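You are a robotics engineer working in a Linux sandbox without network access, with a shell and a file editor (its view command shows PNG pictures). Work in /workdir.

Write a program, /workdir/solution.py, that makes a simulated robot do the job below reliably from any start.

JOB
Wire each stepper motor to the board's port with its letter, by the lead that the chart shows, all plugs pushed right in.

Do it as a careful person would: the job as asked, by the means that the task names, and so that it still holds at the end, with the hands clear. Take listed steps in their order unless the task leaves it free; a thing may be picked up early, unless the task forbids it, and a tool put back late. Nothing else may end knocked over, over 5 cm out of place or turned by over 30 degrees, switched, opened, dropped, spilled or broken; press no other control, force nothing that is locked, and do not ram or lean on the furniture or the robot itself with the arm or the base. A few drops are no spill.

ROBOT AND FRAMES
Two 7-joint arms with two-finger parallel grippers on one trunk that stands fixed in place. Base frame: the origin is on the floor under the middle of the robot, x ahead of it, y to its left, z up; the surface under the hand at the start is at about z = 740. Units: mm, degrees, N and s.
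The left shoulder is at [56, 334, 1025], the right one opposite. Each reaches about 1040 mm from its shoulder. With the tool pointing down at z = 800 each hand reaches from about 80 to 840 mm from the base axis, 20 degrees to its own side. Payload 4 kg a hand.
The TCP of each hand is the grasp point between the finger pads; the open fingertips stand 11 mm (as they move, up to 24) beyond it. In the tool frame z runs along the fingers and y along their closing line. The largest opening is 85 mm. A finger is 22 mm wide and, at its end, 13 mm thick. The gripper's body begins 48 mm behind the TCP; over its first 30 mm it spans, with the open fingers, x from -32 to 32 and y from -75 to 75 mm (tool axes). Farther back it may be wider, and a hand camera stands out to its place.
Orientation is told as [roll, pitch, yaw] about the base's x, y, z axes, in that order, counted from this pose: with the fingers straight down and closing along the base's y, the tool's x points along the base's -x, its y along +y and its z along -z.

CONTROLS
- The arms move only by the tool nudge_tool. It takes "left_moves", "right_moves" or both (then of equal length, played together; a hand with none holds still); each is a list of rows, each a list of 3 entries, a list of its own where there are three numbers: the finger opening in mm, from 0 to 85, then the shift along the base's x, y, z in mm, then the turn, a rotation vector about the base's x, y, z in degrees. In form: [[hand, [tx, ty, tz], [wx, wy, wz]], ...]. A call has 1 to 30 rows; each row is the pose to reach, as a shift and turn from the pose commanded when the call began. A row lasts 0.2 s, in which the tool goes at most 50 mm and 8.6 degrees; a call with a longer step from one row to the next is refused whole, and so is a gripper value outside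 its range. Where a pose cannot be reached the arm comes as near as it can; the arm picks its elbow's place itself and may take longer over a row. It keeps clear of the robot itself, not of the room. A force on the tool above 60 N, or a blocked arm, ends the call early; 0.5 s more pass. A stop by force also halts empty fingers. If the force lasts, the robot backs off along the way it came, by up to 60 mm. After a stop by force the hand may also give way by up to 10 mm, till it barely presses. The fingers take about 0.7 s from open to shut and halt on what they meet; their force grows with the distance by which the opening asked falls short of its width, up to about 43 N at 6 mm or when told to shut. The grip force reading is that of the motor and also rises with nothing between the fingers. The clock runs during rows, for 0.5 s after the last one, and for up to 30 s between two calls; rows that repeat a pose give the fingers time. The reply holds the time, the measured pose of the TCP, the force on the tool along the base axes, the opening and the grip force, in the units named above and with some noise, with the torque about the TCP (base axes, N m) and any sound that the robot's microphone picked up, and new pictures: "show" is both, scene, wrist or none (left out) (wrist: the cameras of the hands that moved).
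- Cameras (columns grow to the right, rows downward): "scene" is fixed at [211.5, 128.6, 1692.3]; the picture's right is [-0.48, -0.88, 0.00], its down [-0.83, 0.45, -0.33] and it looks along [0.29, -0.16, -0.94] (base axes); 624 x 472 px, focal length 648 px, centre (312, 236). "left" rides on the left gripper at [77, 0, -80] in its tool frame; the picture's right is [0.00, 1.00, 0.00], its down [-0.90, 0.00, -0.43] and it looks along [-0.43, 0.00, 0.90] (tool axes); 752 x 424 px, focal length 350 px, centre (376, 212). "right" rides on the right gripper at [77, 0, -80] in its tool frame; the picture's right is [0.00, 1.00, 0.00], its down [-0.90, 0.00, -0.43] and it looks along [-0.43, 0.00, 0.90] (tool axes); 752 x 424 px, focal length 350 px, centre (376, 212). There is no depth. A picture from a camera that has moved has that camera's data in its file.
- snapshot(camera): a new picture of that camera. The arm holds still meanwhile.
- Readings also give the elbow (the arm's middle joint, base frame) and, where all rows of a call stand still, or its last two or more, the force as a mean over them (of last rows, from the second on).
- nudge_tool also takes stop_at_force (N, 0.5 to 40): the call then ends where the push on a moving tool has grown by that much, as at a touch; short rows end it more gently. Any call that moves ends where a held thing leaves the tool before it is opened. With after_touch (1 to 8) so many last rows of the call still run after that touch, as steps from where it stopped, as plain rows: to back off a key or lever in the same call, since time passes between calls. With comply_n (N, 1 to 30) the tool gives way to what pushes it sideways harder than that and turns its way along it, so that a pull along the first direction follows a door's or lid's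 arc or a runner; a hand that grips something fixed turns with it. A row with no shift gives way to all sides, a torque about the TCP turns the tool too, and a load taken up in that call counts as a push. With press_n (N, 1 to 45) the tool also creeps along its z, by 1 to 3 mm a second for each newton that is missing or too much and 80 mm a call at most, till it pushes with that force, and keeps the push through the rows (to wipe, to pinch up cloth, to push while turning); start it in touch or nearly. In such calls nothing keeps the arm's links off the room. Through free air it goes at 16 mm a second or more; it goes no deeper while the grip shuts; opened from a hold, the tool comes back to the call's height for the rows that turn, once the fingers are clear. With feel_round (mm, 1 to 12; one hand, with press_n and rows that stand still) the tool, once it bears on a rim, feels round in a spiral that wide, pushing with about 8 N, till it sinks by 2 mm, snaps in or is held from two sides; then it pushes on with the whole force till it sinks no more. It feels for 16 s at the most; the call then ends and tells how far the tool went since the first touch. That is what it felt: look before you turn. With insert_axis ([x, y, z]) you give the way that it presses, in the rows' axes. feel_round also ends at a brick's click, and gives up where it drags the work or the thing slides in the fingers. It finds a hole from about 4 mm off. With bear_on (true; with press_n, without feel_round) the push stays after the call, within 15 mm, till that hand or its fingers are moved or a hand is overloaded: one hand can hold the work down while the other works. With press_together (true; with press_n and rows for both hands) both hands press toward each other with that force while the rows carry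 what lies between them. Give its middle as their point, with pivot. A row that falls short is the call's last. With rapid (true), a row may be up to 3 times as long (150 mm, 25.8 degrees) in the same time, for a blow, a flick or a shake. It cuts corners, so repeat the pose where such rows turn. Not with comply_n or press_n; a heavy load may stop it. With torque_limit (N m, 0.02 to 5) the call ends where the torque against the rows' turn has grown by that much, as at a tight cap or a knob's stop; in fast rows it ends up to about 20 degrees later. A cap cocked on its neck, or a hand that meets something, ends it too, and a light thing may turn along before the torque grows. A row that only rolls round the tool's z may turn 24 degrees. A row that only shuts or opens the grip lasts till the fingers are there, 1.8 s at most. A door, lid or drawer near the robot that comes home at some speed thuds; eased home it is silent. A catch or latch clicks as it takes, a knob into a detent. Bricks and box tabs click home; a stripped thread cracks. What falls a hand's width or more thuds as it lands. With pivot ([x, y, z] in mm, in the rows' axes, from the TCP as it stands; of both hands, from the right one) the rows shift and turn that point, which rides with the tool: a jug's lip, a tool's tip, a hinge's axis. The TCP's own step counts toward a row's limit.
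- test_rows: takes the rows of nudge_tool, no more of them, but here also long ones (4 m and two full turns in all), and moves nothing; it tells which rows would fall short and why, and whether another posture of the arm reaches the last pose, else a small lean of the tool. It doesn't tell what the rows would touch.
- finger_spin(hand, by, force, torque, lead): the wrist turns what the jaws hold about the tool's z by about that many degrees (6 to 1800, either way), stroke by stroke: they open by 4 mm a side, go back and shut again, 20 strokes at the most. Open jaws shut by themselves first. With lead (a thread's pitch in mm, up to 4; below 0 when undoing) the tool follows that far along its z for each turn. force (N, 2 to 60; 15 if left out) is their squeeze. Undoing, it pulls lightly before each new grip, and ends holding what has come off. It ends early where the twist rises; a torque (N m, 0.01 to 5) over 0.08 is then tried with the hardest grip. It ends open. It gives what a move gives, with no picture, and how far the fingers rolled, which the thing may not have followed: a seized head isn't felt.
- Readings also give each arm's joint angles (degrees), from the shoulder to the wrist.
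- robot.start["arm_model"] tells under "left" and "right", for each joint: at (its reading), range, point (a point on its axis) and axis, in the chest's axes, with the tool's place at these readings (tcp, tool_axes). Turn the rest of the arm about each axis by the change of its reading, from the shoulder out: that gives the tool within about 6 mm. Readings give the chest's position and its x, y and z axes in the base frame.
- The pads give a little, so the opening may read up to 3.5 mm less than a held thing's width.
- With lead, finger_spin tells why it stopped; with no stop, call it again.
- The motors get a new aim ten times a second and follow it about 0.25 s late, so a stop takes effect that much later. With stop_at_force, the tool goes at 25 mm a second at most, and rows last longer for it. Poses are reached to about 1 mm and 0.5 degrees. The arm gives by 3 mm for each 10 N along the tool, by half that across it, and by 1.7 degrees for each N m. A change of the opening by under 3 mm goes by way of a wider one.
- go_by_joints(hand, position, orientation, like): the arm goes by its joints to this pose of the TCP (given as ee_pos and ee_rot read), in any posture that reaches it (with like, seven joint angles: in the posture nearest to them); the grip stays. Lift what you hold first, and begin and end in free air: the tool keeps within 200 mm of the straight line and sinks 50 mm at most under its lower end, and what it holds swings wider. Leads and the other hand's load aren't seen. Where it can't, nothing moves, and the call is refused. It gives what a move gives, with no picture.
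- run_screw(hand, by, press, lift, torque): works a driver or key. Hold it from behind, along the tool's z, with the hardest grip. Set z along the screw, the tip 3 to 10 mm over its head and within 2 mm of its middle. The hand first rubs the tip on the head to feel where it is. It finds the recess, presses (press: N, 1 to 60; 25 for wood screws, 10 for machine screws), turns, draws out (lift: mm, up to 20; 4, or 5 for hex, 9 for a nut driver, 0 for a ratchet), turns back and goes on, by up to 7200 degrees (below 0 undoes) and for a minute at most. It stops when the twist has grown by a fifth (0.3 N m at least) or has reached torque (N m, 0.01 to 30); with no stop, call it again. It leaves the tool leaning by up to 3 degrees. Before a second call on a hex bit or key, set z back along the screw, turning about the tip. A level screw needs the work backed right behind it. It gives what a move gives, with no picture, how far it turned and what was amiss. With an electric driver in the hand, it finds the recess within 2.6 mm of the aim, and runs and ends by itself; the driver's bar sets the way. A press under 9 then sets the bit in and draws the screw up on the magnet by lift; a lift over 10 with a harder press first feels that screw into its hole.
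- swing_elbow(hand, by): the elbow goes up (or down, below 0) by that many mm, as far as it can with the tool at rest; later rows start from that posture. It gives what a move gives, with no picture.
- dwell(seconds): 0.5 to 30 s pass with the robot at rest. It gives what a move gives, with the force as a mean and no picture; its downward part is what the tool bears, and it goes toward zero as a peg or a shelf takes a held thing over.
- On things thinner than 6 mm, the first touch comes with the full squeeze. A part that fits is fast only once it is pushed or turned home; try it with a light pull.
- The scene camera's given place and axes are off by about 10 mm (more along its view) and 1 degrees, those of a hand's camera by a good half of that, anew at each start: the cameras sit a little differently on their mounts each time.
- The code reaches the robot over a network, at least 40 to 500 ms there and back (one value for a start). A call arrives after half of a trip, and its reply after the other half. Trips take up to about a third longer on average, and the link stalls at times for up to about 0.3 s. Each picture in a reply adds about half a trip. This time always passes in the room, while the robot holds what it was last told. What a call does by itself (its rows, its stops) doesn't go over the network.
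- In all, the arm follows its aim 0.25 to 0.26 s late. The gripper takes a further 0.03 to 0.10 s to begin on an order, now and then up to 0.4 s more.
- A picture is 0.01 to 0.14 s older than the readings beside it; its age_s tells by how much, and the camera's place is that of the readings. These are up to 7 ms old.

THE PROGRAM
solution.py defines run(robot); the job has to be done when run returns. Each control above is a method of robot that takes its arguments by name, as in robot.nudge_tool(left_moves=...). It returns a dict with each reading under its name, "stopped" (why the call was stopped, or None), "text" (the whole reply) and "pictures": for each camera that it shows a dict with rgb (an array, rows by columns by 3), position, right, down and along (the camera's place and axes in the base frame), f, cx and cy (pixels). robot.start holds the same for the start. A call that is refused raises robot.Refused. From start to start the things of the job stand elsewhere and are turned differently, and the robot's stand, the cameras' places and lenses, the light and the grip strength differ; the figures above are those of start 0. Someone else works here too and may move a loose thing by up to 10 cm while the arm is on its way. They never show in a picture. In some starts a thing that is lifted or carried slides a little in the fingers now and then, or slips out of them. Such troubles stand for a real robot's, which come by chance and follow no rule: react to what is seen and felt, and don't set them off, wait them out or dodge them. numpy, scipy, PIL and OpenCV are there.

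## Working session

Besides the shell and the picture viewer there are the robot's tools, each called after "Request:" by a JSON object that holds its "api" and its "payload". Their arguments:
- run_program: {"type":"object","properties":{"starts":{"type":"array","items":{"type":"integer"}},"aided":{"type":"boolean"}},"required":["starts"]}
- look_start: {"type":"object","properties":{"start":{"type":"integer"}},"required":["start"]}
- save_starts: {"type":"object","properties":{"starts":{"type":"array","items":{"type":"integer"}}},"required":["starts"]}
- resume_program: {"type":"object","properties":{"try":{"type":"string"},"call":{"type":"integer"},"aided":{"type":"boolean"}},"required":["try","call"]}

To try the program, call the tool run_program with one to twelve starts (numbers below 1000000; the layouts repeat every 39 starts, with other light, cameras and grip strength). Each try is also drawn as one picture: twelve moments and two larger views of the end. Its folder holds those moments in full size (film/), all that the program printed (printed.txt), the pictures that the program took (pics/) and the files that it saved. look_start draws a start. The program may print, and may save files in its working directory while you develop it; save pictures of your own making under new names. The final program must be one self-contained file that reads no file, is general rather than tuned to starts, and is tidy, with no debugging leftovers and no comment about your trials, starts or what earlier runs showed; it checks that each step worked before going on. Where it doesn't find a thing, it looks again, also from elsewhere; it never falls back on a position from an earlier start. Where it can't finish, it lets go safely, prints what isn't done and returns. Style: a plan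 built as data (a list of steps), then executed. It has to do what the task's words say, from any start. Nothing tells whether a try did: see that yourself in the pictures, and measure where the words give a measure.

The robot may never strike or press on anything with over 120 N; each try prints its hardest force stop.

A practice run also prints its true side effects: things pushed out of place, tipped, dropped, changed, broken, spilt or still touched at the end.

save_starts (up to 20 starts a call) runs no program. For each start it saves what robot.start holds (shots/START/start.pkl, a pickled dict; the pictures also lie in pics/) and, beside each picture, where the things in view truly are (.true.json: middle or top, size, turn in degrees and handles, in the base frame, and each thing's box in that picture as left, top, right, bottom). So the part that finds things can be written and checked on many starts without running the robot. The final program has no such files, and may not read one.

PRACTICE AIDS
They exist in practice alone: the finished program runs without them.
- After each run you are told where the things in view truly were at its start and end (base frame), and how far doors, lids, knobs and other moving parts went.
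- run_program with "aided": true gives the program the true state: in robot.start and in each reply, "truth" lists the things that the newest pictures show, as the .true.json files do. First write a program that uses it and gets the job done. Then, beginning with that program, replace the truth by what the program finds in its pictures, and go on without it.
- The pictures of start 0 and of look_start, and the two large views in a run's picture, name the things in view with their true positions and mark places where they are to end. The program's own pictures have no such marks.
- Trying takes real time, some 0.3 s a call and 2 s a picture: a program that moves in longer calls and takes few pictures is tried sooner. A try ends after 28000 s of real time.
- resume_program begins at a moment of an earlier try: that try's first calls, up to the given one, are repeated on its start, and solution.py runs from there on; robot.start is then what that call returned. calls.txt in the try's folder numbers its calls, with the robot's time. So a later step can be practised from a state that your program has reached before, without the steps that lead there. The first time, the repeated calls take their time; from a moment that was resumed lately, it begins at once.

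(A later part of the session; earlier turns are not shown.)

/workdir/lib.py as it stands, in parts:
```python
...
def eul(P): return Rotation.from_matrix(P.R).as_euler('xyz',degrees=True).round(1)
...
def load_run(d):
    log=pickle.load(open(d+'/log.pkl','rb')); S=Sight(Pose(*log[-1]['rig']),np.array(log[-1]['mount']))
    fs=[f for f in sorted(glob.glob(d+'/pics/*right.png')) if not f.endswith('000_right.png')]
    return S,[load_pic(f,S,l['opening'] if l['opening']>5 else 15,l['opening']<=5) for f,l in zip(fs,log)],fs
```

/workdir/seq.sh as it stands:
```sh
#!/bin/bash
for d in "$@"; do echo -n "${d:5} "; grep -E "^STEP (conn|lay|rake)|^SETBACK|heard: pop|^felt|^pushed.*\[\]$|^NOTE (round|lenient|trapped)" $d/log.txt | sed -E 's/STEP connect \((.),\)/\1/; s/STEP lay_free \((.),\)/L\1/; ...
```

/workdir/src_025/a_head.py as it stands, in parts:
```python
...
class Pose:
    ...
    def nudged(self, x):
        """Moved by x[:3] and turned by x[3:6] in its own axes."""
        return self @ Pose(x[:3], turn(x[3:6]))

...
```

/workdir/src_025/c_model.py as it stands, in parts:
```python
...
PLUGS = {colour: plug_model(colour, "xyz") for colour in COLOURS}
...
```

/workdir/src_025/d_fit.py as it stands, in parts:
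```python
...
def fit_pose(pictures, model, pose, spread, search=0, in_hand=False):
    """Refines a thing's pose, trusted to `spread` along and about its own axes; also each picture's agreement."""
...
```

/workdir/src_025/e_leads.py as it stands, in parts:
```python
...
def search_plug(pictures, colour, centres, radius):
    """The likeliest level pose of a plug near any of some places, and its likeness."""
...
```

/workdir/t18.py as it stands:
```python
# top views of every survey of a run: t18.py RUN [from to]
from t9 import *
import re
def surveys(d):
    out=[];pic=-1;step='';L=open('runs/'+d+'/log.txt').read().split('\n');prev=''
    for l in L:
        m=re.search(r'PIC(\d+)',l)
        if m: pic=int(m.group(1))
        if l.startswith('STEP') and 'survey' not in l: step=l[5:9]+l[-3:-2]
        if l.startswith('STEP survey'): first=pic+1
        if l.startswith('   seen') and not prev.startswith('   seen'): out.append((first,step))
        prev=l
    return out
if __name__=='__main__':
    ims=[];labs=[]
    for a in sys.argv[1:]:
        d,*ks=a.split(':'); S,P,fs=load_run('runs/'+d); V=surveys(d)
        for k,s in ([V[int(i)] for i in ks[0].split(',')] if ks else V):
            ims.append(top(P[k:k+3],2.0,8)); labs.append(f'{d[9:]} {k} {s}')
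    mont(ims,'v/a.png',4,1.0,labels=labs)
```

Request:
{"api": "run_program", "payload": {"starts": [227,230,197,204,213,221,231,196,199,200,202,203]}}

```text
start 227: the program ran to its end; ended at 549 s after 212 calls; force stops 0; side effects: none; picture: runs/025_start227/film.png
truly, at the start (base frame, mm): green motor lead middle [516.0, -106.0, 743.0]; green plug middle [361.0, -13.0, 746.0], turned 53.0 degrees; green plug middle [685.0, -152.0, 746.0], turned -91.0 degrees; red motor lead middle [550.0, -127.0, 745.0]; red plug middle [444.0, 13.0, 746.0], turned 24.0 degrees; red plug middle [697.0, -231.0, 746.0], turned -119.0 degrees; yellow motor lead middle [633.0, -33.0, 743.0]; yellow plug middle [491.0, 82.0, 746.0], turned 51.0 degrees; yellow plug middle [775.0, -148.0, 746.0], turned -129.0 degrees; blue motor lead middle [476.0, 65.0, 743.0]; blue plug middle [338.0, 184.0, 746.0], turned 49.0 degrees; blue plug middle [615.0, -54.0, 746.0], turned -131.0 degrees; wiring chart middle [715.0, 222.0, 873.0], turned -47.0 degrees; printed robot hand middle [818.0, -272.0, 818.0], turned -45.0 degrees
truly, at the end (base frame, mm): green motor lead middle [572.0, -58.0, 760.0]; green plug middle [553.0, 56.0, 780.0], turned -45.0 degrees; green plug middle [704.0, -95.0, 780.0], turned -45.0 degrees; red motor lead middle [487.0, 28.0, 764.0]; red plug middle [478.0, 131.0, 780.0], turned -45.0 degrees; red plug middle [528.0, 81.0, 780.0], turned -45.0 degrees; yellow motor lead middle [565.0, -91.0, 762.0]; yellow plug middle [604.0, 5.0, 780.0], turned -45.0 degrees; yellow plug middle [655.0, -46.0, 780.0], turned -45.0 degrees; blue motor lead middle [445.0, 52.0, 760.0]; blue plug middle [428.0, 181.0, 780.0], turned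 -45.0 degrees; blue plug middle [579.0, 30.0, 780.0], turned -45.0 degrees; wiring chart middle [715.0, 222.0, 873.0], turned -47.0 degrees
truly, parts that move: little finger link turns from 0 (shut) to 95 (open) degrees: 85 at the start, 85 to 85 on the way, 85 at the end; little finger tip turns from 0 (shut) to 95 (open) degrees: 85 at the start, 85 to 85 on the way, 85 at the end
All eight plugs are right in.

start 230: the program ran to its end; ended at 439 s after 179 calls; force stops 0; side effects: none; picture: runs/025_start230/film.png
truly, at the start (base frame, mm): green motor lead middle [432.0, -181.0, 743.0]; green plug middle [306.0, -49.0, 746.0], turned 44.0 degrees; green plug middle [557.0, -313.0, 746.0], turned -136.0 degrees; red motor lead middle [578.0, -143.0, 744.0]; red plug middle [509.0, 24.0, 747.0], turned 17.0 degrees; red plug middle [670.0, -300.0, 746.0], turned -147.0 degrees; yellow motor lead middle [464.0, -19.0, 743.0]; yellow plug middle [358.0, 128.0, 746.0], turned 41.0 degrees; yellow plug middle [568.0, -169.0, 746.0], turned -142.0 degrees; blue motor lead middle [517.0, -68.0, 744.0]; blue plug middle [348.0, -21.0, 747.0], turned 93.0 degrees; blue plug middle [655.0, -180.0, 746.0], turned -139.0 degrees; wiring chart middle [716.0, 158.0, 873.0], turned -45.0 degrees; printed robot hand middle [818.0, -343.0, 818.0], turned -45.0 degrees
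truly, at the end (base frame, mm): green motor lead middle [573.0, -150.0, 768.0]; green plug middle [553.0, -15.0, 780.0], turned -45.0 degrees; green plug middle [704.0, -166.0, 780.0], turned -45.0 degrees; red motor lead middle [455.0, -38.0, 762.0]; red plug middle [478.0, 60.0, 781.0], turned -45.0 degrees; red plug middle [528.0, 10.0, 780.0], turned -45.0 degrees; yellow motor lead middle [546.0, -121.0, 762.0]; yellow plug middle [604.0, -66.0, 780.0], turned -45.0 degrees; yellow plug middle [655.0, -116.0, 780.0], turned -45.0 degrees; blue motor lead middle [445.0, -19.0, 759.0]; blue plug middle [428.0, 110.0, 780.0], turned -45.0 degrees; blue plug middle [579.0, -41.0, 780.0], turned -45.0 degrees; wiring chart middle [716.0, 158.0, 873.0], turned -45.0 degrees
truly, parts that move: little finger link turns from 0 (shut) to 95 (open) degrees: 85 at the start, 85 to 85 on the way, 85 at the end; little finger tip turns from 0 (shut) to 95 (open) degrees: 85 at the start, 85 to 85 on the way, 85 at the end
All eight plugs are right in.

start 197: the program ran to its end; ended at 480 s after 189 calls; force stops 0; side effects: none; picture: runs/025_start197/film.png
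truly, at the start (base frame, mm): green motor lead middle [573.0, -55.0, 744.0]; green plug middle [448.0, 77.0, 747.0], turned 43.0 degrees; green plug middle [699.0, -187.0, 746.0], turned -135.0 degrees; red motor lead middle [431.0, 31.0, 743.0]; red plug middle [343.0, 190.0, 746.0], turned 33.0 degrees; red plug middle [487.0, -140.0, 746.0], turned -173.0 degrees; yellow motor lead middle [512.0, 3.0, 743.0]; yellow plug middle [400.0, 141.0, 746.0], turned 52.0 degrees; yellow plug middle [600.0, -155.0, 746.0], turned -148.0 degrees; blue motor lead middle [521.0, 94.0, 743.0]; blue plug middle [420.0, 246.0, 746.0], turned 34.0 degrees; blue plug middle [623.0, -58.0, 746.0], turned -146.0 degrees; wiring chart middle [776.0, 247.0, 873.0], turned -42.0 degrees
truly, at the end (base frame, mm): green motor lead middle [609.0, -44.0, 764.0]; green plug middle [589.0, 91.0, 780.0], turned -45.0 degrees; green plug middle [739.0, -60.0, 780.0], turned -45.0 degrees; red motor lead middle [467.0, 80.0, 761.0]; red plug middle [513.0, 166.0, 780.0], turned -45.0 degrees; red plug middle [563.0, 116.0, 780.0], turned -45.0 degrees; yellow motor lead middle [603.0, -58.0, 762.0]; yellow plug middle [640.0, 40.0, 780.0], turned -45.0 degrees; yellow plug middle [690.0, -10.0, 780.0], turned -45.0 degrees; blue motor lead middle [480.0, 87.0, 761.0]; blue plug middle [463.0, 216.0, 780.0], turned -45.0 degrees; blue plug middle [614.0, 65.0, 780.0], turned -45.0 degrees; wiring chart middle [776.0, 247.0, 873.0], turned -42.0 degrees
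All eight plugs are right in.

start 204: the program ran to its end; ended at 411 s after 175 calls; force stops 0; side effects: none; picture: runs/025_start204/film.png
truly, at the start (base frame, mm): green motor lead middle [587.0, 32.0, 743.0]; green plug middle [427.0, 117.0, 751.0], turned 66.0 degrees; green plug middle [734.0, -76.0, 746.0], turned -132.0 degrees; red motor lead middle [480.0, 133.0, 744.0]; red plug middle [389.0, 290.0, 746.0], turned 27.0 degrees; red plug middle [579.0, -20.0, 746.0], turned -148.0 degrees; yellow motor lead middle [516.0, 24.0, 743.0]; yellow plug middle [401.0, 165.0, 746.0], turned 33.0 degrees; yellow plug middle [646.0, -104.0, 746.0], turned -131.0 degrees; blue motor lead middle [578.0, 108.0, 743.0]; blue plug middle [446.0, 232.0, 746.0], turned 43.0 degrees; blue plug middle [718.0, -9.0, 746.0], turned -130.0 degrees; wiring chart middle [781.0, 296.0, 873.0], turned -44.0 degrees
truly, at the end (base frame, mm): green motor lead middle [609.0, 27.0, 766.0]; green plug middle [589.0, 162.0, 780.0], turned -45.0 degrees; green plug middle [739.0, 11.0, 780.0], turned -45.0 degrees; red motor lead middle [467.0, 151.0, 763.0]; red plug middle [513.0, 237.0, 781.0], turned -45.0 degrees; red plug middle [563.0, 187.0, 780.0], turned -45.0 degrees; yellow motor lead middle [602.0, 14.0, 763.0]; yellow plug middle [640.0, 111.0, 780.0], turned -45.0 degrees; yellow plug middle [690.0, 60.0, 780.0], turned -45.0 degrees; blue motor lead middle [480.0, 156.0, 763.0]; blue plug middle [463.0, 287.0, 780.0], turned -45.0 degrees; blue plug middle [614.0, 136.0, 780.0], turned -45.0 degrees; wiring chart middle [781.0, 296.0, 873.0], turned -44.0 degrees
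truly, parts that move: little finger tip turns from 0 (shut) to 95 (open) degrees: 85 at the start, 85 to 85 on the way, 85 at the end
All eight plugs are right in.

start 213: the program ran to its end; ended at 1095 s after 457 calls; force stops 0; side effects: none; picture: runs/025_start213/film.png
truly, at the start (base frame, mm): green motor lead middle [526.0, -106.0, 746.0]; green plug middle [399.0, 24.0, 747.0], turned -135.0 degrees; green plug middle [655.0, -235.0, 746.0], turned 43.0 degrees; red motor lead middle [392.0, -1.0, 743.0]; red plug middle [280.0, 143.0, 746.0], turned 43.0 degrees; red plug middle [478.0, -160.0, 746.0], turned -157.0 degrees; yellow motor lead middle [549.0, -111.0, 747.0]; yellow plug middle [454.0, 46.0, 747.0], turned -45.0 degrees; yellow plug middle [651.0, -262.0, 748.0], turned -50.0 degrees; blue motor lead middle [478.0, -43.0, 745.0]; blue plug middle [391.0, 116.0, 746.0], turned 26.0 degrees; blue plug middle [593.0, -183.0, 751.0], turned -133.0 degrees; wiring chart middle [759.0, 212.0, 873.0], turned -46.0 degrees
truly, at the end (base frame, mm): green motor lead middle [570.0, -72.0, 763.0]; green plug middle [553.0, 55.0, 780.0], turned 135.0 degrees; green plug middle [704.0, -95.0, 780.0], turned 135.0 degrees; red motor lead middle [466.0, 35.0, 764.0]; red plug middle [477.0, 131.0, 780.0], turned -45.0 degrees; red plug middle [528.0, 81.0, 780.0], turned -44.0 degrees; yellow motor lead middle [568.0, -34.0, 771.0]; yellow plug middle [604.0, 5.0, 780.0], turned 135.0 degrees; yellow plug middle [655.0, -46.0, 780.0], turned 135.0 degrees; blue motor lead middle [468.0, 43.0, 753.0]; blue plug middle [359.0, 119.0, 752.0], turned 11.0 degrees; blue plug middle [579.0, 30.0, 780.0], turned -45.0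 degrees; wiring chart middle [759.0, 212.0, 873.0], turned -46.0 degrees
truly, parts that move: little finger link turns from 0 (shut) to 95 (open) degrees: 85 at the start, 85 to 85 on the way, 85 at the end; little finger tip turns from 0 (shut) to 95 (open) degrees: 85 at the start, 85 to 85 on the way, 85 at the end
lay_free (motor E) failed: the arm fell short of its aim
survey failed: the arm fell short of its aim
survey failed: the arm fell short of its aim
survey failed: the arm fell short of its aim
connect (motor Y) failed: the green plug is no longer where it lay
connect (motor Y) failed: the fingers shut to 19.6 mm
connect (motor Y) failed: the fingers shut to 19.6 mm
connect (motor Z) failed: the blue plug is no longer where it lay
connect (motor Z) failed: the plug has turned in the fingers
connect (motor Z) failed: the blue plug is no longer where it lay
connect (motor Z) failed: the fingers shut to 13.6 mm
connect (motor Z) failed: the fingers shut to 13.1 mm
connect (motor Z) failed: the fingers shut to 13.4 mm
connect (motor Z) failed: the plug has turned in the fingers
connect (motor Z) failed: the fingers shut to 13.2 mm
Not done: the blue plug in motor Z

start 221: the program ran to its end; ended at 495 s after 216 calls; force stops 0; side effects: none; picture: runs/025_start221/film.png
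truly, at the start (base frame, mm): green motor lead middle [551.0, -106.0, 743.0]; green plug middle [410.0, 10.0, 746.0], turned 50.0 degrees; green plug middle [692.0, -222.0, 747.0], turned -131.0 degrees; red motor lead middle [417.0, -46.0, 743.0]; red plug middle [265.0, 54.0, 746.0], turned 57.0 degrees; red plug middle [568.0, -149.0, 746.0], turned -127.0 degrees; yellow motor lead middle [514.0, -53.0, 743.0]; yellow plug middle [383.0, 73.0, 746.0], turned 45.0 degrees; yellow plug middle [647.0, -178.0, 749.0], turned -134.0 degrees; blue motor lead middle [507.0, 49.0, 743.0]; blue plug middle [380.0, 180.0, 746.0], turned 45.0 degrees; blue plug middle [636.0, -80.0, 746.0], turned -135.0 degrees; printed robot hand middle [818.0, -272.0, 818.0], turned -45.0 degrees
truly, at the end (base frame, mm): green motor lead middle [573.0, -80.0, 768.0]; green plug middle [553.0, 56.0, 780.0], turned -45.0 degrees; green plug middle [704.0, -95.0, 780.0], turned -45.0 degrees; red motor lead middle [432.0, 44.0, 761.0]; red plug middle [478.0, 131.0, 780.0], turned -45.0 degrees; red plug middle [528.0, 81.0, 780.0], turned -45.0 degrees; yellow motor lead middle [567.0, -92.0, 761.0]; yellow plug middle [604.0, 4.0, 780.0], turned -45.0 degrees; yellow plug middle [655.0, -46.0, 780.0], turned -45.0 degrees; blue motor lead middle [445.0, 51.0, 763.0]; blue plug middle [428.0, 181.0, 780.0], turned -45.0 degrees; blue plug middle [579.0, 30.0, 780.0], turned -45.0 degrees; wiring chart middle [784.0, 149.0, 873.0], turned -46.0 degrees
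truly, parts that move: little finger link turns from 0 (shut) to 95 (open) degrees: 85 at the start, 85 to 85 on the way, 85 at the end; little finger tip turns from 0 (shut) to 95 (open) degrees: 85 at the start, 85 to 85 on the way, 85 at the end
All eight plugs are right in.

start 231: the program ran to its end; ended at 583 s after 238 calls; force stops 0; side effects: none; picture: runs/025_start231/film.png
truly, at the start (base frame, mm): green motor lead middle [541.0, -204.0, 743.0]; green plug middle [419.0, -69.0, 746.0], turned 42.0 degrees; green plug middle [663.0, -340.0, 746.0], turned -138.0 degrees; red motor lead middle [510.0, -95.0, 743.0]; red plug middle [383.0, 36.0, 746.0], turned 44.0 degrees; red plug middle [638.0, -225.0, 746.0], turned -136.0 degrees; yellow motor lead middle [603.0, -112.0, 743.0]; yellow plug middle [451.0, -10.0, 746.0], turned 56.0 degrees; yellow plug middle [753.0, -215.0, 746.0], turned -124.0 degrees; blue motor lead middle [572.0, 10.0, 743.0]; blue plug middle [439.0, 135.0, 746.0], turned 47.0 degrees; blue plug middle [706.0, -114.0, 746.0], turned -133.0 degrees; wiring chart middle [757.0, 198.0, 873.0], turned -44.0 degrees
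truly, at the end (base frame, mm): green motor lead middle [610.0, -115.0, 765.0]; green plug middle [589.0, 20.0, 780.0], turned -45.0 degrees; green plug middle [739.0, -131.0, 780.0], turned -45.0 degrees; red motor lead middle [516.0, -13.0, 764.0]; red plug middle [513.0, 96.0, 780.0], turned -45.0 degrees; red plug middle [563.0, 46.0, 780.0], turned -45.0 degrees; yellow motor lead middle [595.0, -110.0, 759.0]; yellow plug middle [640.0, -31.0, 780.0], turned -45.0 degrees; yellow plug middle [690.0, -81.0, 780.0], turned -45.0 degrees; blue motor lead middle [482.0, 17.0, 757.0]; blue plug middle [464.0, 145.0, 780.0], turned -45.0 degrees; blue plug middle [614.0, -5.0, 780.0], turned -45.0 degrees; wiring chart middle [757.0, 198.0, 873.0], turned -44.0 degrees
truly, parts that move: little finger link turns from 0 (shut) to 95 (open) degrees: 85 at the start, 85 to 85 on the way, 85 at the end; little finger tip turns from 0 (shut) to 95 (open) degrees: 85 at the start, 85 to 85 on the way, 85 at the end
connect (motor Z) failed: the fingers shut to 0.0 mm
All eight plugs are right in.

start 196: the program ran to its end; ended at 467 s after 191 calls; force stops 0; side effects: none; picture: runs/025_start196/film.png
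truly, at the start (base frame, mm): green motor lead middle [485.0, -176.0, 743.0]; green plug middle [346.0, -57.0, 746.0], turned 49.0 degrees; green plug middle [623.0, -295.0, 746.0], turned -131.0 degrees; red motor lead middle [580.0, -100.0, 743.0]; red plug middle [458.0, 35.0, 746.0], turned 42.0 degrees; red plug middle [704.0, -235.0, 746.0], turned -138.0 degrees; yellow motor lead middle [479.0, -99.0, 743.0]; yellow plug middle [361.0, 40.0, 746.0], turned 40.0 degrees; yellow plug middle [596.0, -239.0, 746.0], turned -140.0 degrees; blue motor lead middle [510.0, -65.0, 743.0]; blue plug middle [384.0, 67.0, 746.0], turned 44.0 degrees; blue plug middle [636.0, -197.0, 746.0], turned -136.0 degrees; wiring chart middle [698.0, 190.0, 873.0], turned -48.0 degrees
truly, at the end (base frame, mm): green motor lead middle [573.0, -150.0, 769.0]; green plug middle [553.0, -15.0, 780.0], turned -45.0 degrees; green plug middle [704.0, -166.0, 780.0], turned -45.0 degrees; red motor lead middle [433.0, -28.0, 761.0]; red plug middle [478.0, 60.0, 780.0], turned -45.0 degrees; red plug middle [528.0, 10.0, 780.0], turned -45.0 degrees; yellow motor lead middle [566.0, -163.0, 762.0]; yellow plug middle [604.0, -66.0, 780.0], turned -45.0 degrees; yellow plug middle [655.0, -117.0, 780.0], turned -45.0 degrees; blue motor lead middle [445.0, -20.0, 762.0]; blue plug middle [428.0, 110.0, 780.0], turned -45.0 degrees; blue plug middle [579.0, -41.0, 780.0], turned -45.0 degrees; wiring chart middle [698.0, 190.0, 873.0], turned -48.0 degrees
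truly, parts that move: little finger link turns from 0 (shut) to 95 (open) degrees: 85 at the start, 85 to 85 on the way, 85 at the end; little finger tip turns from 0 (shut) to 95 (open) degrees: 85 at the start, 85 to 85 on the way, 85 at the end
All eight plugs are right in.

start 199: the program ran to its end; ended at 465 s after 200 calls; force stops 0; side effects: none; picture: runs/025_start199/film.png
truly, at the start (base frame, mm): green motor lead middle [486.0, -111.0, 743.0]; green plug middle [348.0, 8.0, 746.0], turned 49.0 degrees; green plug middle [624.0, -231.0, 746.0], turned -131.0 degrees; red motor lead middle [474.0, 45.0, 743.0]; red plug middle [364.0, 190.0, 746.0], turned 41.0 degrees; red plug middle [565.0, -112.0, 746.0], turned -156.0 degrees; yellow motor lead middle [569.0, -55.0, 743.0]; yellow plug middle [478.0, 103.0, 746.0], turned 30.0 degrees; yellow plug middle [668.0, -208.0, 746.0], turned -144.0 degrees; blue motor lead middle [492.0, -3.0, 744.0]; blue plug middle [372.0, 126.0, 746.0], turned 28.0 degrees; blue plug middle [651.0, -87.0, 746.0], turned -109.0 degrees; wiring chart middle [724.0, 216.0, 873.0], turned -44.0 degrees; printed robot hand middle [818.0, -272.0, 818.0], turned -45.0 degrees
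truly, at the end (base frame, mm): green motor lead middle [574.0, -79.0, 766.0]; green plug middle [553.0, 55.0, 780.0], turned -45.0 degrees; green plug middle [704.0, -95.0, 780.0], turned -45.0 degrees; red motor lead middle [433.0, 43.0, 761.0]; red plug middle [477.0, 131.0, 780.0], turned -45.0 degrees; red plug middle [528.0, 81.0, 781.0], turned -45.0 degrees; yellow motor lead middle [555.0, -66.0, 760.0]; yellow plug middle [604.0, 4.0, 780.0], turned -45.0 degrees; yellow plug middle [655.0, -46.0, 780.0], turned -45.0 degrees; blue motor lead middle [454.0, 44.0, 763.0]; blue plug middle [428.0, 180.0, 780.0], turned -44.0 degrees; blue plug middle [579.0, 30.0, 780.0], turned -44.0 degrees; wiring chart middle [724.0, 216.0, 873.0], turned -44.0 degrees
truly, parts that move: little finger link turns from 0 (shut) to 95 (open) degrees: 85 at the start, 85 to 85 on the way, 85 at the end; little finger tip turns from 0 (shut) to 95 (open) degrees: 85 at the start, 85 to 85 on the way, 85 at the end
All eight plugs are right in.

start 200: the program ran to its end; ended at 488 s after 210 calls; force stops 0; side effects: none; picture: runs/025_start200/film.png
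truly, at the start (base frame, mm): green motor lead middle [531.0, -167.0, 743.0]; green plug middle [401.0, -39.0, 746.0], turned 45.0 degrees; green plug middle [660.0, -296.0, 746.0], turned -135.0 degrees; red motor lead middle [427.0, 18.0, 743.0]; red plug middle [329.0, 171.0, 746.0], turned 33.0 degrees; red plug middle [527.0, -136.0, 746.0], turned -147.0 degrees; yellow motor lead middle [551.0, -67.0, 743.0]; yellow plug middle [426.0, 66.0, 746.0], turned 43.0 degrees; yellow plug middle [675.0, -201.0, 746.0], turned -137.0 degrees; blue motor lead middle [542.0, 26.0, 743.0]; blue plug middle [418.0, 160.0, 746.0], turned 43.0 degrees; blue plug middle [667.0, -106.0, 746.0], turned -137.0 degrees; wiring chart middle [752.0, 189.0, 873.0], turned -43.0 degrees
truly, at the end (base frame, mm): green motor lead middle [573.0, -79.0, 769.0]; green plug middle [553.0, 56.0, 780.0], turned -45.0 degrees; green plug middle [704.0, -95.0, 780.0], turned -45.0 degrees; red motor lead middle [432.0, 44.0, 762.0]; red plug middle [478.0, 131.0, 780.0], turned -45.0 degrees; red plug middle [528.0, 81.0, 781.0], turned -45.0 degrees; yellow motor lead middle [567.0, -92.0, 761.0]; yellow plug middle [604.0, 5.0, 780.0], turned -45.0 degrees; yellow plug middle [655.0, -46.0, 780.0], turned -45.0 degrees; blue motor lead middle [445.0, 51.0, 763.0]; blue plug middle [428.0, 181.0, 780.0], turned -45.0 degrees; blue plug middle [579.0, 30.0, 780.0], turned -45.0 degrees; wiring chart middle [752.0, 189.0, 873.0], turned -43.0 degrees
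truly, parts that move: little finger link turns from 0 (shut) to 95 (open) degrees: 85 at the start, 85 to 85 on the way, 85 at the end; little finger tip turns from 0 (shut) to 95 (open) degrees: 85 at the start, 85 to 85 on the way, 85 at the end
All eight plugs are right in.

start 202: the program ran to its end; ended at 631 s after 236 calls; force stops 0; side effects: none; picture: runs/025_start202/film.png
truly, at the start (base frame, mm): green motor lead middle [565.0, -76.0, 743.0]; green plug middle [413.0, 24.0, 746.0], turned 57.0 degrees; green plug middle [717.0, -177.0, 746.0], turned -124.0 degrees; red motor lead middle [427.0, -90.0, 743.0]; red plug middle [283.0, 22.0, 746.0], turned 52.0 degrees; red plug middle [571.0, -202.0, 746.0], turned -128.0 degrees; yellow motor lead middle [495.0, 69.0, 743.0]; yellow plug middle [366.0, 199.0, 746.0], turned 45.0 degrees; yellow plug middle [623.0, -61.0, 746.0], turned -135.0 degrees; blue motor lead middle [534.0, -3.0, 743.0]; blue plug middle [416.0, 136.0, 746.0], turned 44.0 degrees; blue plug middle [631.0, -157.0, 747.0], turned -155.0 degrees; wiring chart middle [773.0, 166.0, 873.0], turned -49.0 degrees; printed robot hand middle [818.0, -272.0, 818.0], turned -45.0 degrees
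truly, at the end (base frame, mm): green motor lead middle [574.0, -79.0, 764.0]; green plug middle [553.0, 55.0, 780.0], turned -45.0 degrees; green plug middle [704.0, -95.0, 780.0], turned -45.0 degrees; red motor lead middle [432.0, 44.0, 762.0]; red plug middle [477.0, 131.0, 780.0], turned -45.0 degrees; red plug middle [528.0, 81.0, 780.0], turned -45.0 degrees; yellow motor lead middle [563.0, -89.0, 761.0]; yellow plug middle [604.0, 4.0, 780.0], turned -45.0 degrees; yellow plug middle [655.0, -46.0, 780.0], turned -45.0 degrees; blue motor lead middle [445.0, 51.0, 762.0]; blue plug middle [428.0, 181.0, 780.0], turned -45.0 degrees; blue plug middle [579.0, 30.0, 780.0], turned -45.0 degrees; wiring chart middle [773.0, 166.0, 873.0], turned -49.0 degrees
truly, parts that move: little finger link turns from 0 (shut) to 95 (open) degrees: 85 at the start, 85 to 85 on the way, 85 at the end; little finger tip turns from 0 (shut) to 95 (open) degrees: 85 at the start, 85 to 85 on the way, 85 at the end
lay_free (motor Z) failed: the blue plug is no longer where it lay
connect (port Y) failed: the green plug is no longer where it lay
connect (motor X) failed: the red plug is no longer where it lay
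All eight plugs are right in.

start 203: the program ran to its end; ended at 699 s after 289 calls; force stops 0; side effects: none; picture: runs/025_start203/film.png
truly, at the start (base frame, mm): green motor lead middle [499.0, -149.0, 743.0]; green plug middle [350.0, -43.0, 746.0], turned 55.0 degrees; green plug middle [648.0, -255.0, 746.0], turned -125.0 degrees; red motor lead middle [417.0, -33.0, 743.0]; red plug middle [280.0, 87.0, 746.0], turned 49.0 degrees; red plug middle [555.0, -152.0, 746.0], turned -131.0 degrees; yellow motor lead middle [609.0, -48.0, 743.0]; yellow plug middle [488.0, 87.0, 746.0], turned 42.0 degrees; yellow plug middle [730.0, -186.0, 746.0], turned -138.0 degrees; blue motor lead middle [501.0, 55.0, 743.0]; blue plug middle [385.0, 196.0, 746.0], turned 40.0 degrees; blue plug middle [618.0, -85.0, 746.0], turned -140.0 degrees; printed robot hand middle [818.0, -272.0, 818.0], turned -45.0 degrees; wiring chart middle [706.0, 238.0, 873.0], turned -46.0 degrees
truly, at the end (base frame, mm): green motor lead middle [574.0, -79.0, 765.0]; green plug middle [553.0, 56.0, 780.0], turned -45.0 degrees; green plug middle [704.0, -95.0, 780.0], turned -45.0 degrees; red motor lead middle [432.0, 44.0, 761.0]; red plug middle [478.0, 131.0, 780.0], turned -45.0 degrees; red plug middle [528.0, 81.0, 780.0], turned -45.0 degrees; yellow motor lead middle [604.0, -103.0, 765.0]; yellow plug middle [604.0, 5.0, 780.0], turned -45.0 degrees; yellow plug middle [655.0, -46.0, 780.0], turned -45.0 degrees; blue motor lead middle [446.0, 50.0, 759.0]; blue plug middle [428.0, 181.0, 780.0], turned -45.0 degrees; blue plug middle [579.0, 30.0, 780.0], turned -45.0 degrees; wiring chart middle [706.0, 238.0, 873.0], turned -46.0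 degrees
truly, parts that move: little finger link turns from 0 (shut) to 95 (open) degrees: 85 at the start, 85 to 85 on the way, 85 at the end; little finger tip turns from 0 (shut) to 95 (open) degrees: 85 at the start, 85 to 85 on the way, 85 at the end
All eight plugs are right in.
```

```bash
cd /workdir; ./seq.sh runs/025_*
```

```text
025_start196 L2 L5 L3 1 2 0 4 6 5 3 7 All eight plugs are right in.
025_start197 L3 L5 L2 0 4 7 3 m 6 5 1 2 All eight plugs are right in.
025_start199 L5 L1 0 L3 4 m 6 5 1 2 3 7 All eight plugs are right in.
025_start200 L5 L1 L2 L3 R0 0 4 6 5 1 2 3 7 All eight plugs are right in.
025_start202 L4 L0 ! L0 L3 6 5 m 4 m 0 m 7 m 3 ! 3 m 1 ! 1 2 o All eight plugs are right in.
025_start203 R0 L6 L4 6 L2 L5 5 L4 POP 0 4 m L4 4 5 6 1 2 7 3 All eight plugs are right in.
025_start204 L3 L5 1 2 0 4 3 7 5 o 6 All eight plugs are right in.
025_start213 L6 ! L5 L2 3 7 ! 1 7 ! 7 ! L7 7 L6 2 4 L0 0 ! 0 m ! 0 ! 0 ! 0 ! 0 ! 6 5 L0 0 m ! 0 ! Not done: the blue plug in motor Z
025_start221 L2 L5 L4 0 4 6 L3 5 3 7 1 2 o All eight plugs are right in.
025_start227 L3 1 L6 L4 L5 L2 2 0 4 m 6 5 o 3 o 7 All eight plugs are right in.
025_start230 R1 L5 0 4 L2 6 5 o 7 3 1 2 o All eight plugs are right in.
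025_start231 R4 L5 L1 L2 L3 0 ! R0 0 4 1 2 6 5 o 7 3 All eight plugs are right in.
```

```bash
cd /workdir; ./sl.sh 025_start213 | cut -c1-260; grep "seen blue" runs/025_start213/log.txt | grep -v "socket 4" | cut -c1-80 | tail -17; python t18.py 025_start213:0,1,2,3,4,5,6,9,10,11,12,13,14,15,16,17,19,20,21,22
```

```text
lay_6 @8 < 16 40731265 > | NOTE out of reach [-74,-91,27] y161 l10 r0.0 | NOTE out of reach [-74,-91,27] y161 l10 r0.0 | move [-172,-204,37] y130 l5.0 r-60 ((-12.79),False) | grasp yellow [-74,-91,27] y161 l10 r0.0 24 0.0 0.0 | closer yellow 1.74 [ 4.1 85] [0.
lay_5 @15 < 14 37564012 > | move [-168,-193,37] y110 l5.0 r60 ((0.28),True) | grasp yellow [-183,-179,30] y158 l10 r0.0 24 0.0 1.25
lay_5 @19 < 17 37654012 > | NOTE out of reach [-214,-216,28] y180 l10 r0.0 | NOTE out of reach [-214,-216,28] y180 l10 r0.0 | NOTE out of reach [-214,-216,28] y180 l10 r0.0 | NOTE out of reach [-214,-216,30] y180 l10 r0.0 | NOTE out of reach [-214,-216,30] y18
lay_2 @23 < 18 37654012 > | move [-156,-63,25] y163 l-0.0 r0.0 ((13.71),False) | grasp red [-156,-163,24] y163 l-0.0 r0.0 18 100 1.87 | NOTE stage 2 3.7 2.0
lay_2 @27 < 21 12654037 > | move [-5.6,-104,25] y140 l-0.0 r0.0 ((9.22),True) | grasp red [-25,-144,24] y131 l-0.0 r0.0 18 68 1.84
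conn3 @31 < 17 37561240 > | grasp green [-126,-136,29] y170 l-0.0 r0.0 24 0.0 1.08 | NOTE doubtful ['yellow'] | NOTE doubtful ['yellow'] | NOTE doubtful ['yellow']
conn7 @39 < 17 7125640 > | grasp green [224,-143,26] y6.9 l8.0 r-0.0 24 0.0 0.17 | closer green 1.65 [ 4.2 12] [0.85 0.34 0.5  0.64 0.58 0.   0.23] | SETBACK the green plug is no longer where it lay | NOTE doubtful ['yellow'] | NOTE doubtful ['yellow'] | NOTE 
conn1 @46 < 18 1256407 > | grasp red [-268,-58,27] y-169 l8.0 r0.0 24 0.0 0.17 | NOTE doubtful ['yellow'] | NOTE doubtful ['yellow'] | NOTE doubtful ['yellow']
conn7 @54 < 9.4 756240 > | grasp green [224,-143,27] y7.4 l8.0 r0.0 24 0.0 0.17 | closer green 1.66 [ 2.2 16] [0.76 0.44 0.57 0.59 0.08 0.   0.25] | SETBACK the fingers shut to 19 mm | NOTE doubtful ['yellow'] | NOTE doubtful ['yellow'] | NOTE doubtful ['yello
conn7 @61 < 10 756240 > | grasp green [224,-143,26] y7.5 l8.0 r0.0 24 0.0 0.17 | closer green 1.64 [ 5.1 11] [0.85 0.35 0.59 0.   0.42 0.54 0.26] | SETBACK the fingers shut to 19 mm | NOTE doubtful ['yellow'] | NOTE doubtful ['yellow'] | NOTE doubtful ['yellow
lay_7 @68 < 11 756240 > | move [202,-122,31] y2.0 l10 r0.0 ((1.11),True) | grasp green [222,-142,30] y2.0 l10 r0.0 24 0.0 0.55
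conn7 @72 < 12 756240 > | grasp green [205,-124,28] y17 l8.0 r-0.0 24 0.0 0.17 | NOTE stage 6 4.9 3.6 | NOTE stage 6 4.9 3.6
lay_6 @77 < 21 04652 > | move [-120,-173,37] y121 l5.0 r60 ((3.02),False) | grasp yellow [-212,-180,30] y169 l10 r0.0 24 0.0 0.05
conn2 @81 < 19 26540 > | grasp red [117,-158,29] y-48 l-0.0 r0.0 24 0.0 1.57
conn4 @86 < 17 4065 > | grasp blue [183,-199,26] y-39 l8.0 r0.0 24 0.0 0.17
lay_0 @91 < 14 065 > | move [-156,-161,36] y149 l0.0 r-60 ((3.12),True) | grasp blue [-147,-146,29] y-170 l-0.0 r0.0 24 0.0 3.2
lay_0 @95 < 10 065 > | move [-135,-155,37] y124 l5.0 r60 ((0.91),True) | grasp blue [-145,-142,26] y172 l10 r0.0 24 0.0 1.3
lay_0 @99 < 9.8 065 > | move [-176,-192,37] y135 l5.0 r-60 ((-3.95),True) | grasp blue [-159,-177,26] y166 l10 r0.0 24 0.0 0.0 | !out of reach
conn0 @103 < 8.3 065 > | grasp blue [-159,-174,31] y150 l8.0 r0.0 24 0.0 0.17 | closer blue 1.65 [ 2.8 15] [0.88 0.83 0.5  0.35] | SETBACK the blue plug is no longer where it lay
conn0 @107 < 13 065 > | grasp blue [-158,-174,33] y153 l8.0 r0.0 24 0.0 0.17 | closer blue 1.69 [ 4.5 19] [0.77 0.62 0.58 0.51] | pushed ([-195,-19,39],[-0.3,1.6,90]) [] | SETBACK the plug has turned in the fingers
conn0 @113 < 10 065 > | grasp blue [-189,-103,30] y136 l8.0 r0.0 24 0.0 0.17 | closer blue 1.7 [6.4 5.6] [0.61 0.53 0.38 0.31] | SETBACK the blue plug is no longer where it lay
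conn0 @117 < 11 065 > | grasp blue [-190,-103,30] y134 l8.0 r0.0 24 0.0 0.17 | closer blue 1.68 [4.6 4.3] [0.54 0.42 0.34 0.42] | SETBACK the fingers shut to 13 mm
conn0 @121 < 12 065 > | grasp blue [-192,-104,29] y137 l8.0 r0.0 24 0.0 0.17 | closer blue 1.76 [6.1 9.4] [0.72 0.59 0.48 0.43] | SETBACK the fingers shut to 13 mm
conn0 @125 < 13 065 > | grasp blue [-193,-106,30] y140 l8.0 r0.0 24 0.0 0.17 | closer blue 1.74 [ 1.  11] [0.7  0.7  0.51 0.41] | SETBACK the fingers shut to 13 mm
conn6 @129 < 14 650 > | grasp yellow [113,-53,31] y0.8 l24 r-0.0 24 0.0 3.32
conn5 @134 < 7.5 50 > | grasp yellow [-153,-192,26] y-144 l8.0 r0.0 24 0.0 0.17
lay_0 @139 < 15 0 set> | move [-173,-140,36] y104 l0.0 r60 ((0.03),True) | grasp blue [-187,-103,28] y144 l-0.0 r0.0 24 0.0 0.83
lay_0 @143 < 15 0 set> | move [-203,-164,36] y145 l0.0 r-60 ((-5.31),True) | grasp blue [-195,-151,28] y145 l-0.0 r0.0 24 0.0 0.83 | !out of reach
conn0 @147 < 14 0 > | grasp blue [-187,-146,32] y138 l8.0 r0.0 24 0.0 0.17 | closer blue 1.75 [ 4.1 13] [0.76 0.51 0.44 0.36] | pushed ([-196,-18,39],[-0.1,0.9,89]) [] | SETBACK the plug has turned in the fingers
conn0 @153 < 15 0 > | grasp blue [-193,-107,32] y125 l8.0 r0.0 24 0.0 0.17 | closer blue 1.75 [ 4.1 11] [0.54 0.51 0.4  0.48] | SETBACK the fingers shut to 13 mm
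clea  @157 < 0.0  set>
   seen blue ([-147.1, -98.6, 6.3], [-3.0, -1.4, 169.8]) 1.45 
   seen blue ([-145.8, -146.4, 8.1], [88.9, -3.9, -170.6]) 1.74 
   seen blue ([-152.9, -141.8, 7.1], [88.0, -0.4, 172.9]) 1.75 
   seen blue ([-166.6, -176.3, 7.0], [89.1, -0.2, 166.9]) 1.76 
   seen blue ([-165.3, -171.2, 12.0], [-3.2, -12.9, 150.2]) 1.7 
   seen blue ([-164.4, -171.2, 13.4], [16.2, -9.7, 153.3]) 1.72 
   seen blue ([-194.4, -98.8, 11.2], [4.8, -1.0, 136.3]) 1.65 
   seen blue ([-194.4, -98.8, 11.0], [1.4, -1.1, 134.9]) 1.67 
   seen blue ([-196.7, -99.8, 10.1], [-1.8, -3.4, 137.4]) 1.64 
   seen blue ([-197.8, -102.2, 10.6], [-5.1, -2.6, 140.3]) 1.64 
   seen blue ([-196.8, -104.0, 11.9], [86.0, 2.5, 148.6]) 1.67 
   seen blue ([-191.7, -100.1, 9.5], [-9.8, -0.5, 148.0]) 1.7 
   seen blue ([-189.9, -101.2, 10.6], [85.3, 1.4, 144.2]) 1.69 
   seen blue ([-197.8, -149.2, 10.3], [80.1, -6.5, 145.5]) 1.73 
   seen blue ([-191.7, -142.6, 12.4], [3.2, -12.4, 138.5]) 1.64 
   seen blue ([-197.4, -102.8, 12.9], [2.1, -11.2, 125.4]) 1.65 
   seen blue ([-199.6, -104.8, 13.0], [-5.5, -10.5, 130.5]) 1.67 
```

View /workdir/v/a.png

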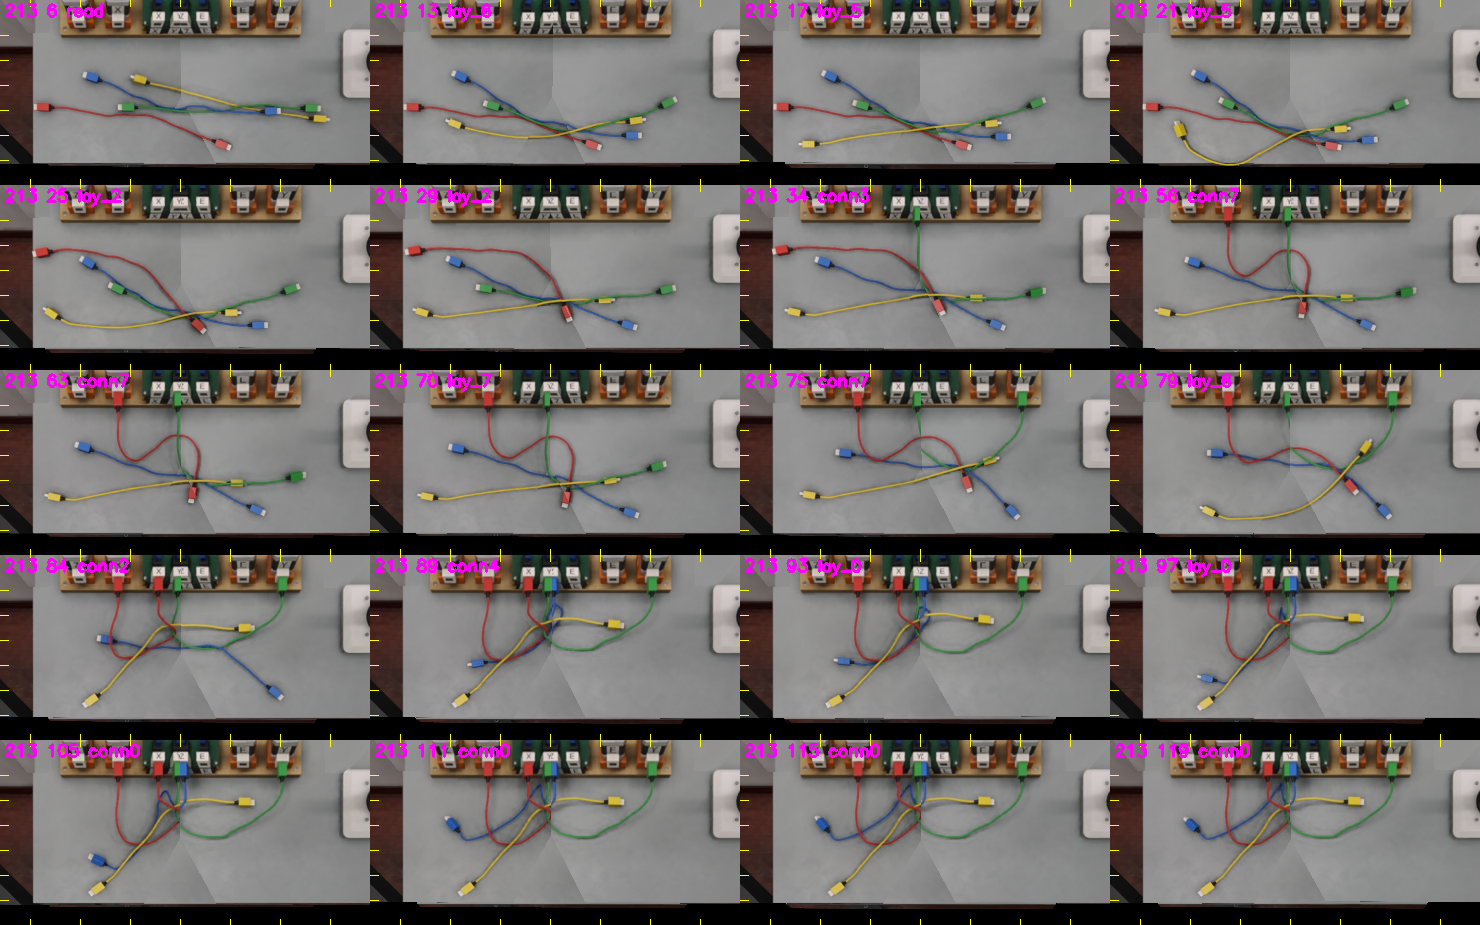

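```bash
cd /workdir
sed -n 1,95p src/d_fit.py; cat > t30.py <<'EOF'
from lib import *
S,P,fs=load_run('runs/025_start213')
for ks,col,lv in (((105,106,107),'blue',(-164.4,-171.2,13.4,153)),((111,112,113),'blue',(-194.4,-98.8,11,136)),((119,120,121),'blue',(-197,-100,10,137)),((155,156,157),'blue',(-199.6,-104.8,13,130)),((56,57,58),'green',(229,-142,9,7)),((89,90,91),'blue',(-145.8,-146.4,8,-170)),((79,80,81),'blue',(-147,-98.6,6.5,170))):
    pics=[P[k] for k in ks]; level,sc=search_plug(pics,col,np.array([lv[:3]]),5.0); out=[]
    for roll in (0,30,60,90,120,150):
        t=time.time(); pose,ag=fit_pose(pics,PLUGS[col],level.nudged((0,0,0,roll,0,0)),(3,3,3,5,5,5))
        out.append('%d>%.0f/%.0f %.2f'%(roll,eul(pose)[0]%180,eul(pose)[1],np.mean(ag)))
    print(ks[0],col,level.p.round(),' | '.join(out),round(time.time()-t,2))
EOF
python t30.py
```

```text
# ---------------------------------------------------------------- fitting shapes to the edges in pictures

def expected_edges(picture, model, pose, margin):
    """The model's edge points that the picture should show: points, pixels, normals and the step in colour."""
    view = pose.inverse() @ picture.pose
    pixels = picture.project(model.points, view)
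    keep = picture.inside(pixels, margin) & (view.local(model.points)[:, 2] > 30)
    keep[keep] = model.cast(view.p, model.points[keep] - view.p)[0] > 0.997
    points, pixels, owners = model.points[keep], pixels[keep], model.owners[keep]
    along = picture.project(points + model.tangents[keep], view) - pixels
    normals = along[:, ::-1] * (1, -1) / np.maximum(np.linalg.norm(along, axis=1, keepdims=True), 1e-6)
    shades, faces = [], []
    for offset in (-0.8, 0.8, -2.0, 2.0):
        _, box, axis = model.cast(view.p, picture.rays(pixels + offset * normals, view))
        light = np.where(abs(pose.R[2, axis]) > 0.7, 1.0, 0.55)
        shades.append(np.where(box[:, None] >= 0, model.shade[box] * light[:, None], 0.8 * np.array(SHADES["bench"])))
        faces.append(np.where(box >= 0, box * 3 + axis, -1))
    steps = shades[1] - shades[0]
    keep = (faces[0] == faces[2]) & (faces[1] == faces[3]) & ((faces[0] // 3 == owners) | (faces[1] // 3 == owners))
    keep &= np.linalg.norm(steps, axis=1) > 55
    return points[keep], pixels[keep], normals[keep], steps[keep]


def step_strength(change, steps):
    """How well changes of colour (point, place, channel) agree with each point's expected step."""
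    agree = np.einsum("nkc,nc->nk", change, steps / np.linalg.norm(steps, axis=1, keepdims=True))
    return agree - 0.5 * np.sqrt(np.maximum(np.square(change).sum(-1) - agree ** 2, 0))


def match_edges(picture, model, pose, reach, search=0, in_hand=False):
    """Finds the model's edges within `reach` pixels, after the best common shift of up to `search` pixels.

    Returns the model's points, the edges' normals, the pixels found, and how many were looked for.
    """
    points, pixels, normals, steps = expected_edges(picture, model, pose, reach + 4)
    if not in_hand:
        free = np.min([sample(picture.open_view, pixels + k * normals) for k in (-reach, 0, reach)], 0) > 0.5
        points, pixels, normals, steps = points[free], pixels[free], normals[free], steps[free]
    if len(points) == 0:
        return points, normals, pixels, 0
    if search:
        shifts = np.array(list(itertools.product(np.arange(-search, search + 0.1, 1.5), repeat=2)))
        some = slice(None, None, len(points) // 400 + 1)
        at, across = pixels[some, None] + shifts, 1.5 * normals[some, None]
        change = sample(picture.rgb, at + across) - sample(picture.rgb, at - across)
        pixels = pixels + shifts[np.clip(step_strength(change, steps[some]), -10, 50).sum(0).argmax()]
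    offsets = np.arange(-reach - 1.0, reach + 1.01, 0.5)
    line = pixels[:, None] + offsets[:, None] * normals[:, None]
    profile = sum(sample(picture.rgb, line + s * normals[:, None, ::-1] * (1, -1)) for s in (-1, 0, 1)) / 3
    slope = step_strength(profile[:, 2:] - profile[:, :-2], steps)
    peaks = (slope[:, 1:-1] >= slope[:, :-2]) & (slope[:, 1:-1] > slope[:, 2:])
    nearness = np.exp(-0.5 * (offsets[2:-2] / (1.2 * reach)) ** 2)
    best, row = (slope[:, 1:-1] * peaks * nearness).argmax(1), np.arange(len(points))
    a, b, c = slope[row, best], slope[row, best + 1], slope[row, best + 2]
    shift = offsets[best + 2] + 0.25 * (a - c) / np.minimum(a - 2 * b + c, -1e-6)
    good = peaks[row, best] & (b > np.maximum(0.05 * np.linalg.norm(steps, axis=1), 4.0))
    return points[good], normals[good], (pixels + shift[:, None] * normals)[good], len(points)


def edge_errors(picture, pose, match):
    points, normals, found, _ = match
    return ((picture.project(pose(points)) - found) * normals).sum(1)


def agreement(picture, pose, match):
    """The share of the edges looked for that lie where the pose puts them."""
    return float(np.sum(abs(edge_errors(picture, pose, match)) < 1.0)) / max(match[3], 12)


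def solve(errors, start, prior):
    """Robust least squares on pixel errors, with a Gaussian prior given as its scaled residuals."""
    def residuals(x):
        e = errors(x)
        return np.r_[0.7 * np.sign(e) * np.sqrt(np.log1p((e / 0.7) ** 2)), prior(x)]
    return least_squares(residuals, start, diff_step=None, max_nfev=15).x


def fit_pose(pictures, model, pose, spread, search=0, in_hand=False):
    """Refines a thing's pose, trusted to `spread` along and about its own axes; also each picture's agreement."""
    x, spread = np.zeros(6), np.asarray(spread, float)
    for reach in (3, 2, 2):
        matches = [match_edges(p, model, pose.nudged(x), reach, search, in_hand) for p in pictures]
        x = solve(lambda x: np.concatenate([edge_errors(p, pose.nudged(x), m) for p, m in zip(pictures, matches)]),
                  x, lambda x: x / spread)
        search = 0
    return pose.nudged(x), [agreement(p, pose.nudged(x), m) for p, m in zip(pictures, matches)]


def spot_rig(pictures, centre, extent, cell, yaws):
    """Rough pose of the rig in the pictures' frame, from its plan view of wood, orange and circuit board."""
    xs, ys = (np.arange(c - extent, c + extent, cell) for c in centre)
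    grid = np.stack(np.meshgrid(xs, ys, [22.0], indexing="ij"), -1)[:, :, 0]
    seen = sum(sample(np.dstack([p.masks[k] for k in ("wood", "orange", "circuit")]), p.project(grid)) for p in pictures)
    seen = np.sqrt(cv2.GaussianBlur(seen, (0, 0), 1.0))
    half = int(290 / cell)
105 blue [-162. -171.   17.] 0>12/-5 0.62 | 30>38/-11 0.85 | 60>51/-10 0.82 | 90>104/6 0.36 | 120>123/-12 0.73 | 150>156/-11 0.63 0.19
111 blue [-193.  -99.   13.] 0>0/-1 0.49 | 30>49/-0 0.84 | 60>58/-0 0.85 | 90>97/2 0.39 | 120>128/-6 0.60 | 150>145/-4 0.62 0.2
119 blue [-195. -100.   12.] 0>178/-2 0.51 | 30>29/-2 0.54 | 60>63/0 0.87 | 90>85/2 0.48 | 120>127/-4 0.50 | 150>149/3 0.63 0.19
155 blue [-199. -105.   15.] 0>0/-12 0.55 | 30>30/-9 0.53 | 60>67/-9 0.84 | 90>91/-1 0.45 | 120>123/5 0.39 | 150>152/-8 0.63 0.18
56 green [ 230. -144.   11.] 0>2/-2 0.61 | 30>33/-1 0.88 | 60>47/-3 0.75 | 90>80/4 0.39 | 120>123/-4 0.68 | 150>152/-4 0.64 0.17
89 blue [-144. -147.   12.] 0>1/-5 0.67 | 30>4/-1 0.64 | 60>71/-4 0.79 | 90>89/-4 0.97 | 120>90/-4 0.98 | 150>162/-6 0.54 0.17
79 blue [-148.  -97.    6.] 0>178/-0 0.98 | 30>179/-0 0.98 | 60>58/-2 0.59 | 90>86/-4 0.67 | 120>97/-4 0.66 | 150>156/-1 0.74 0.17
```

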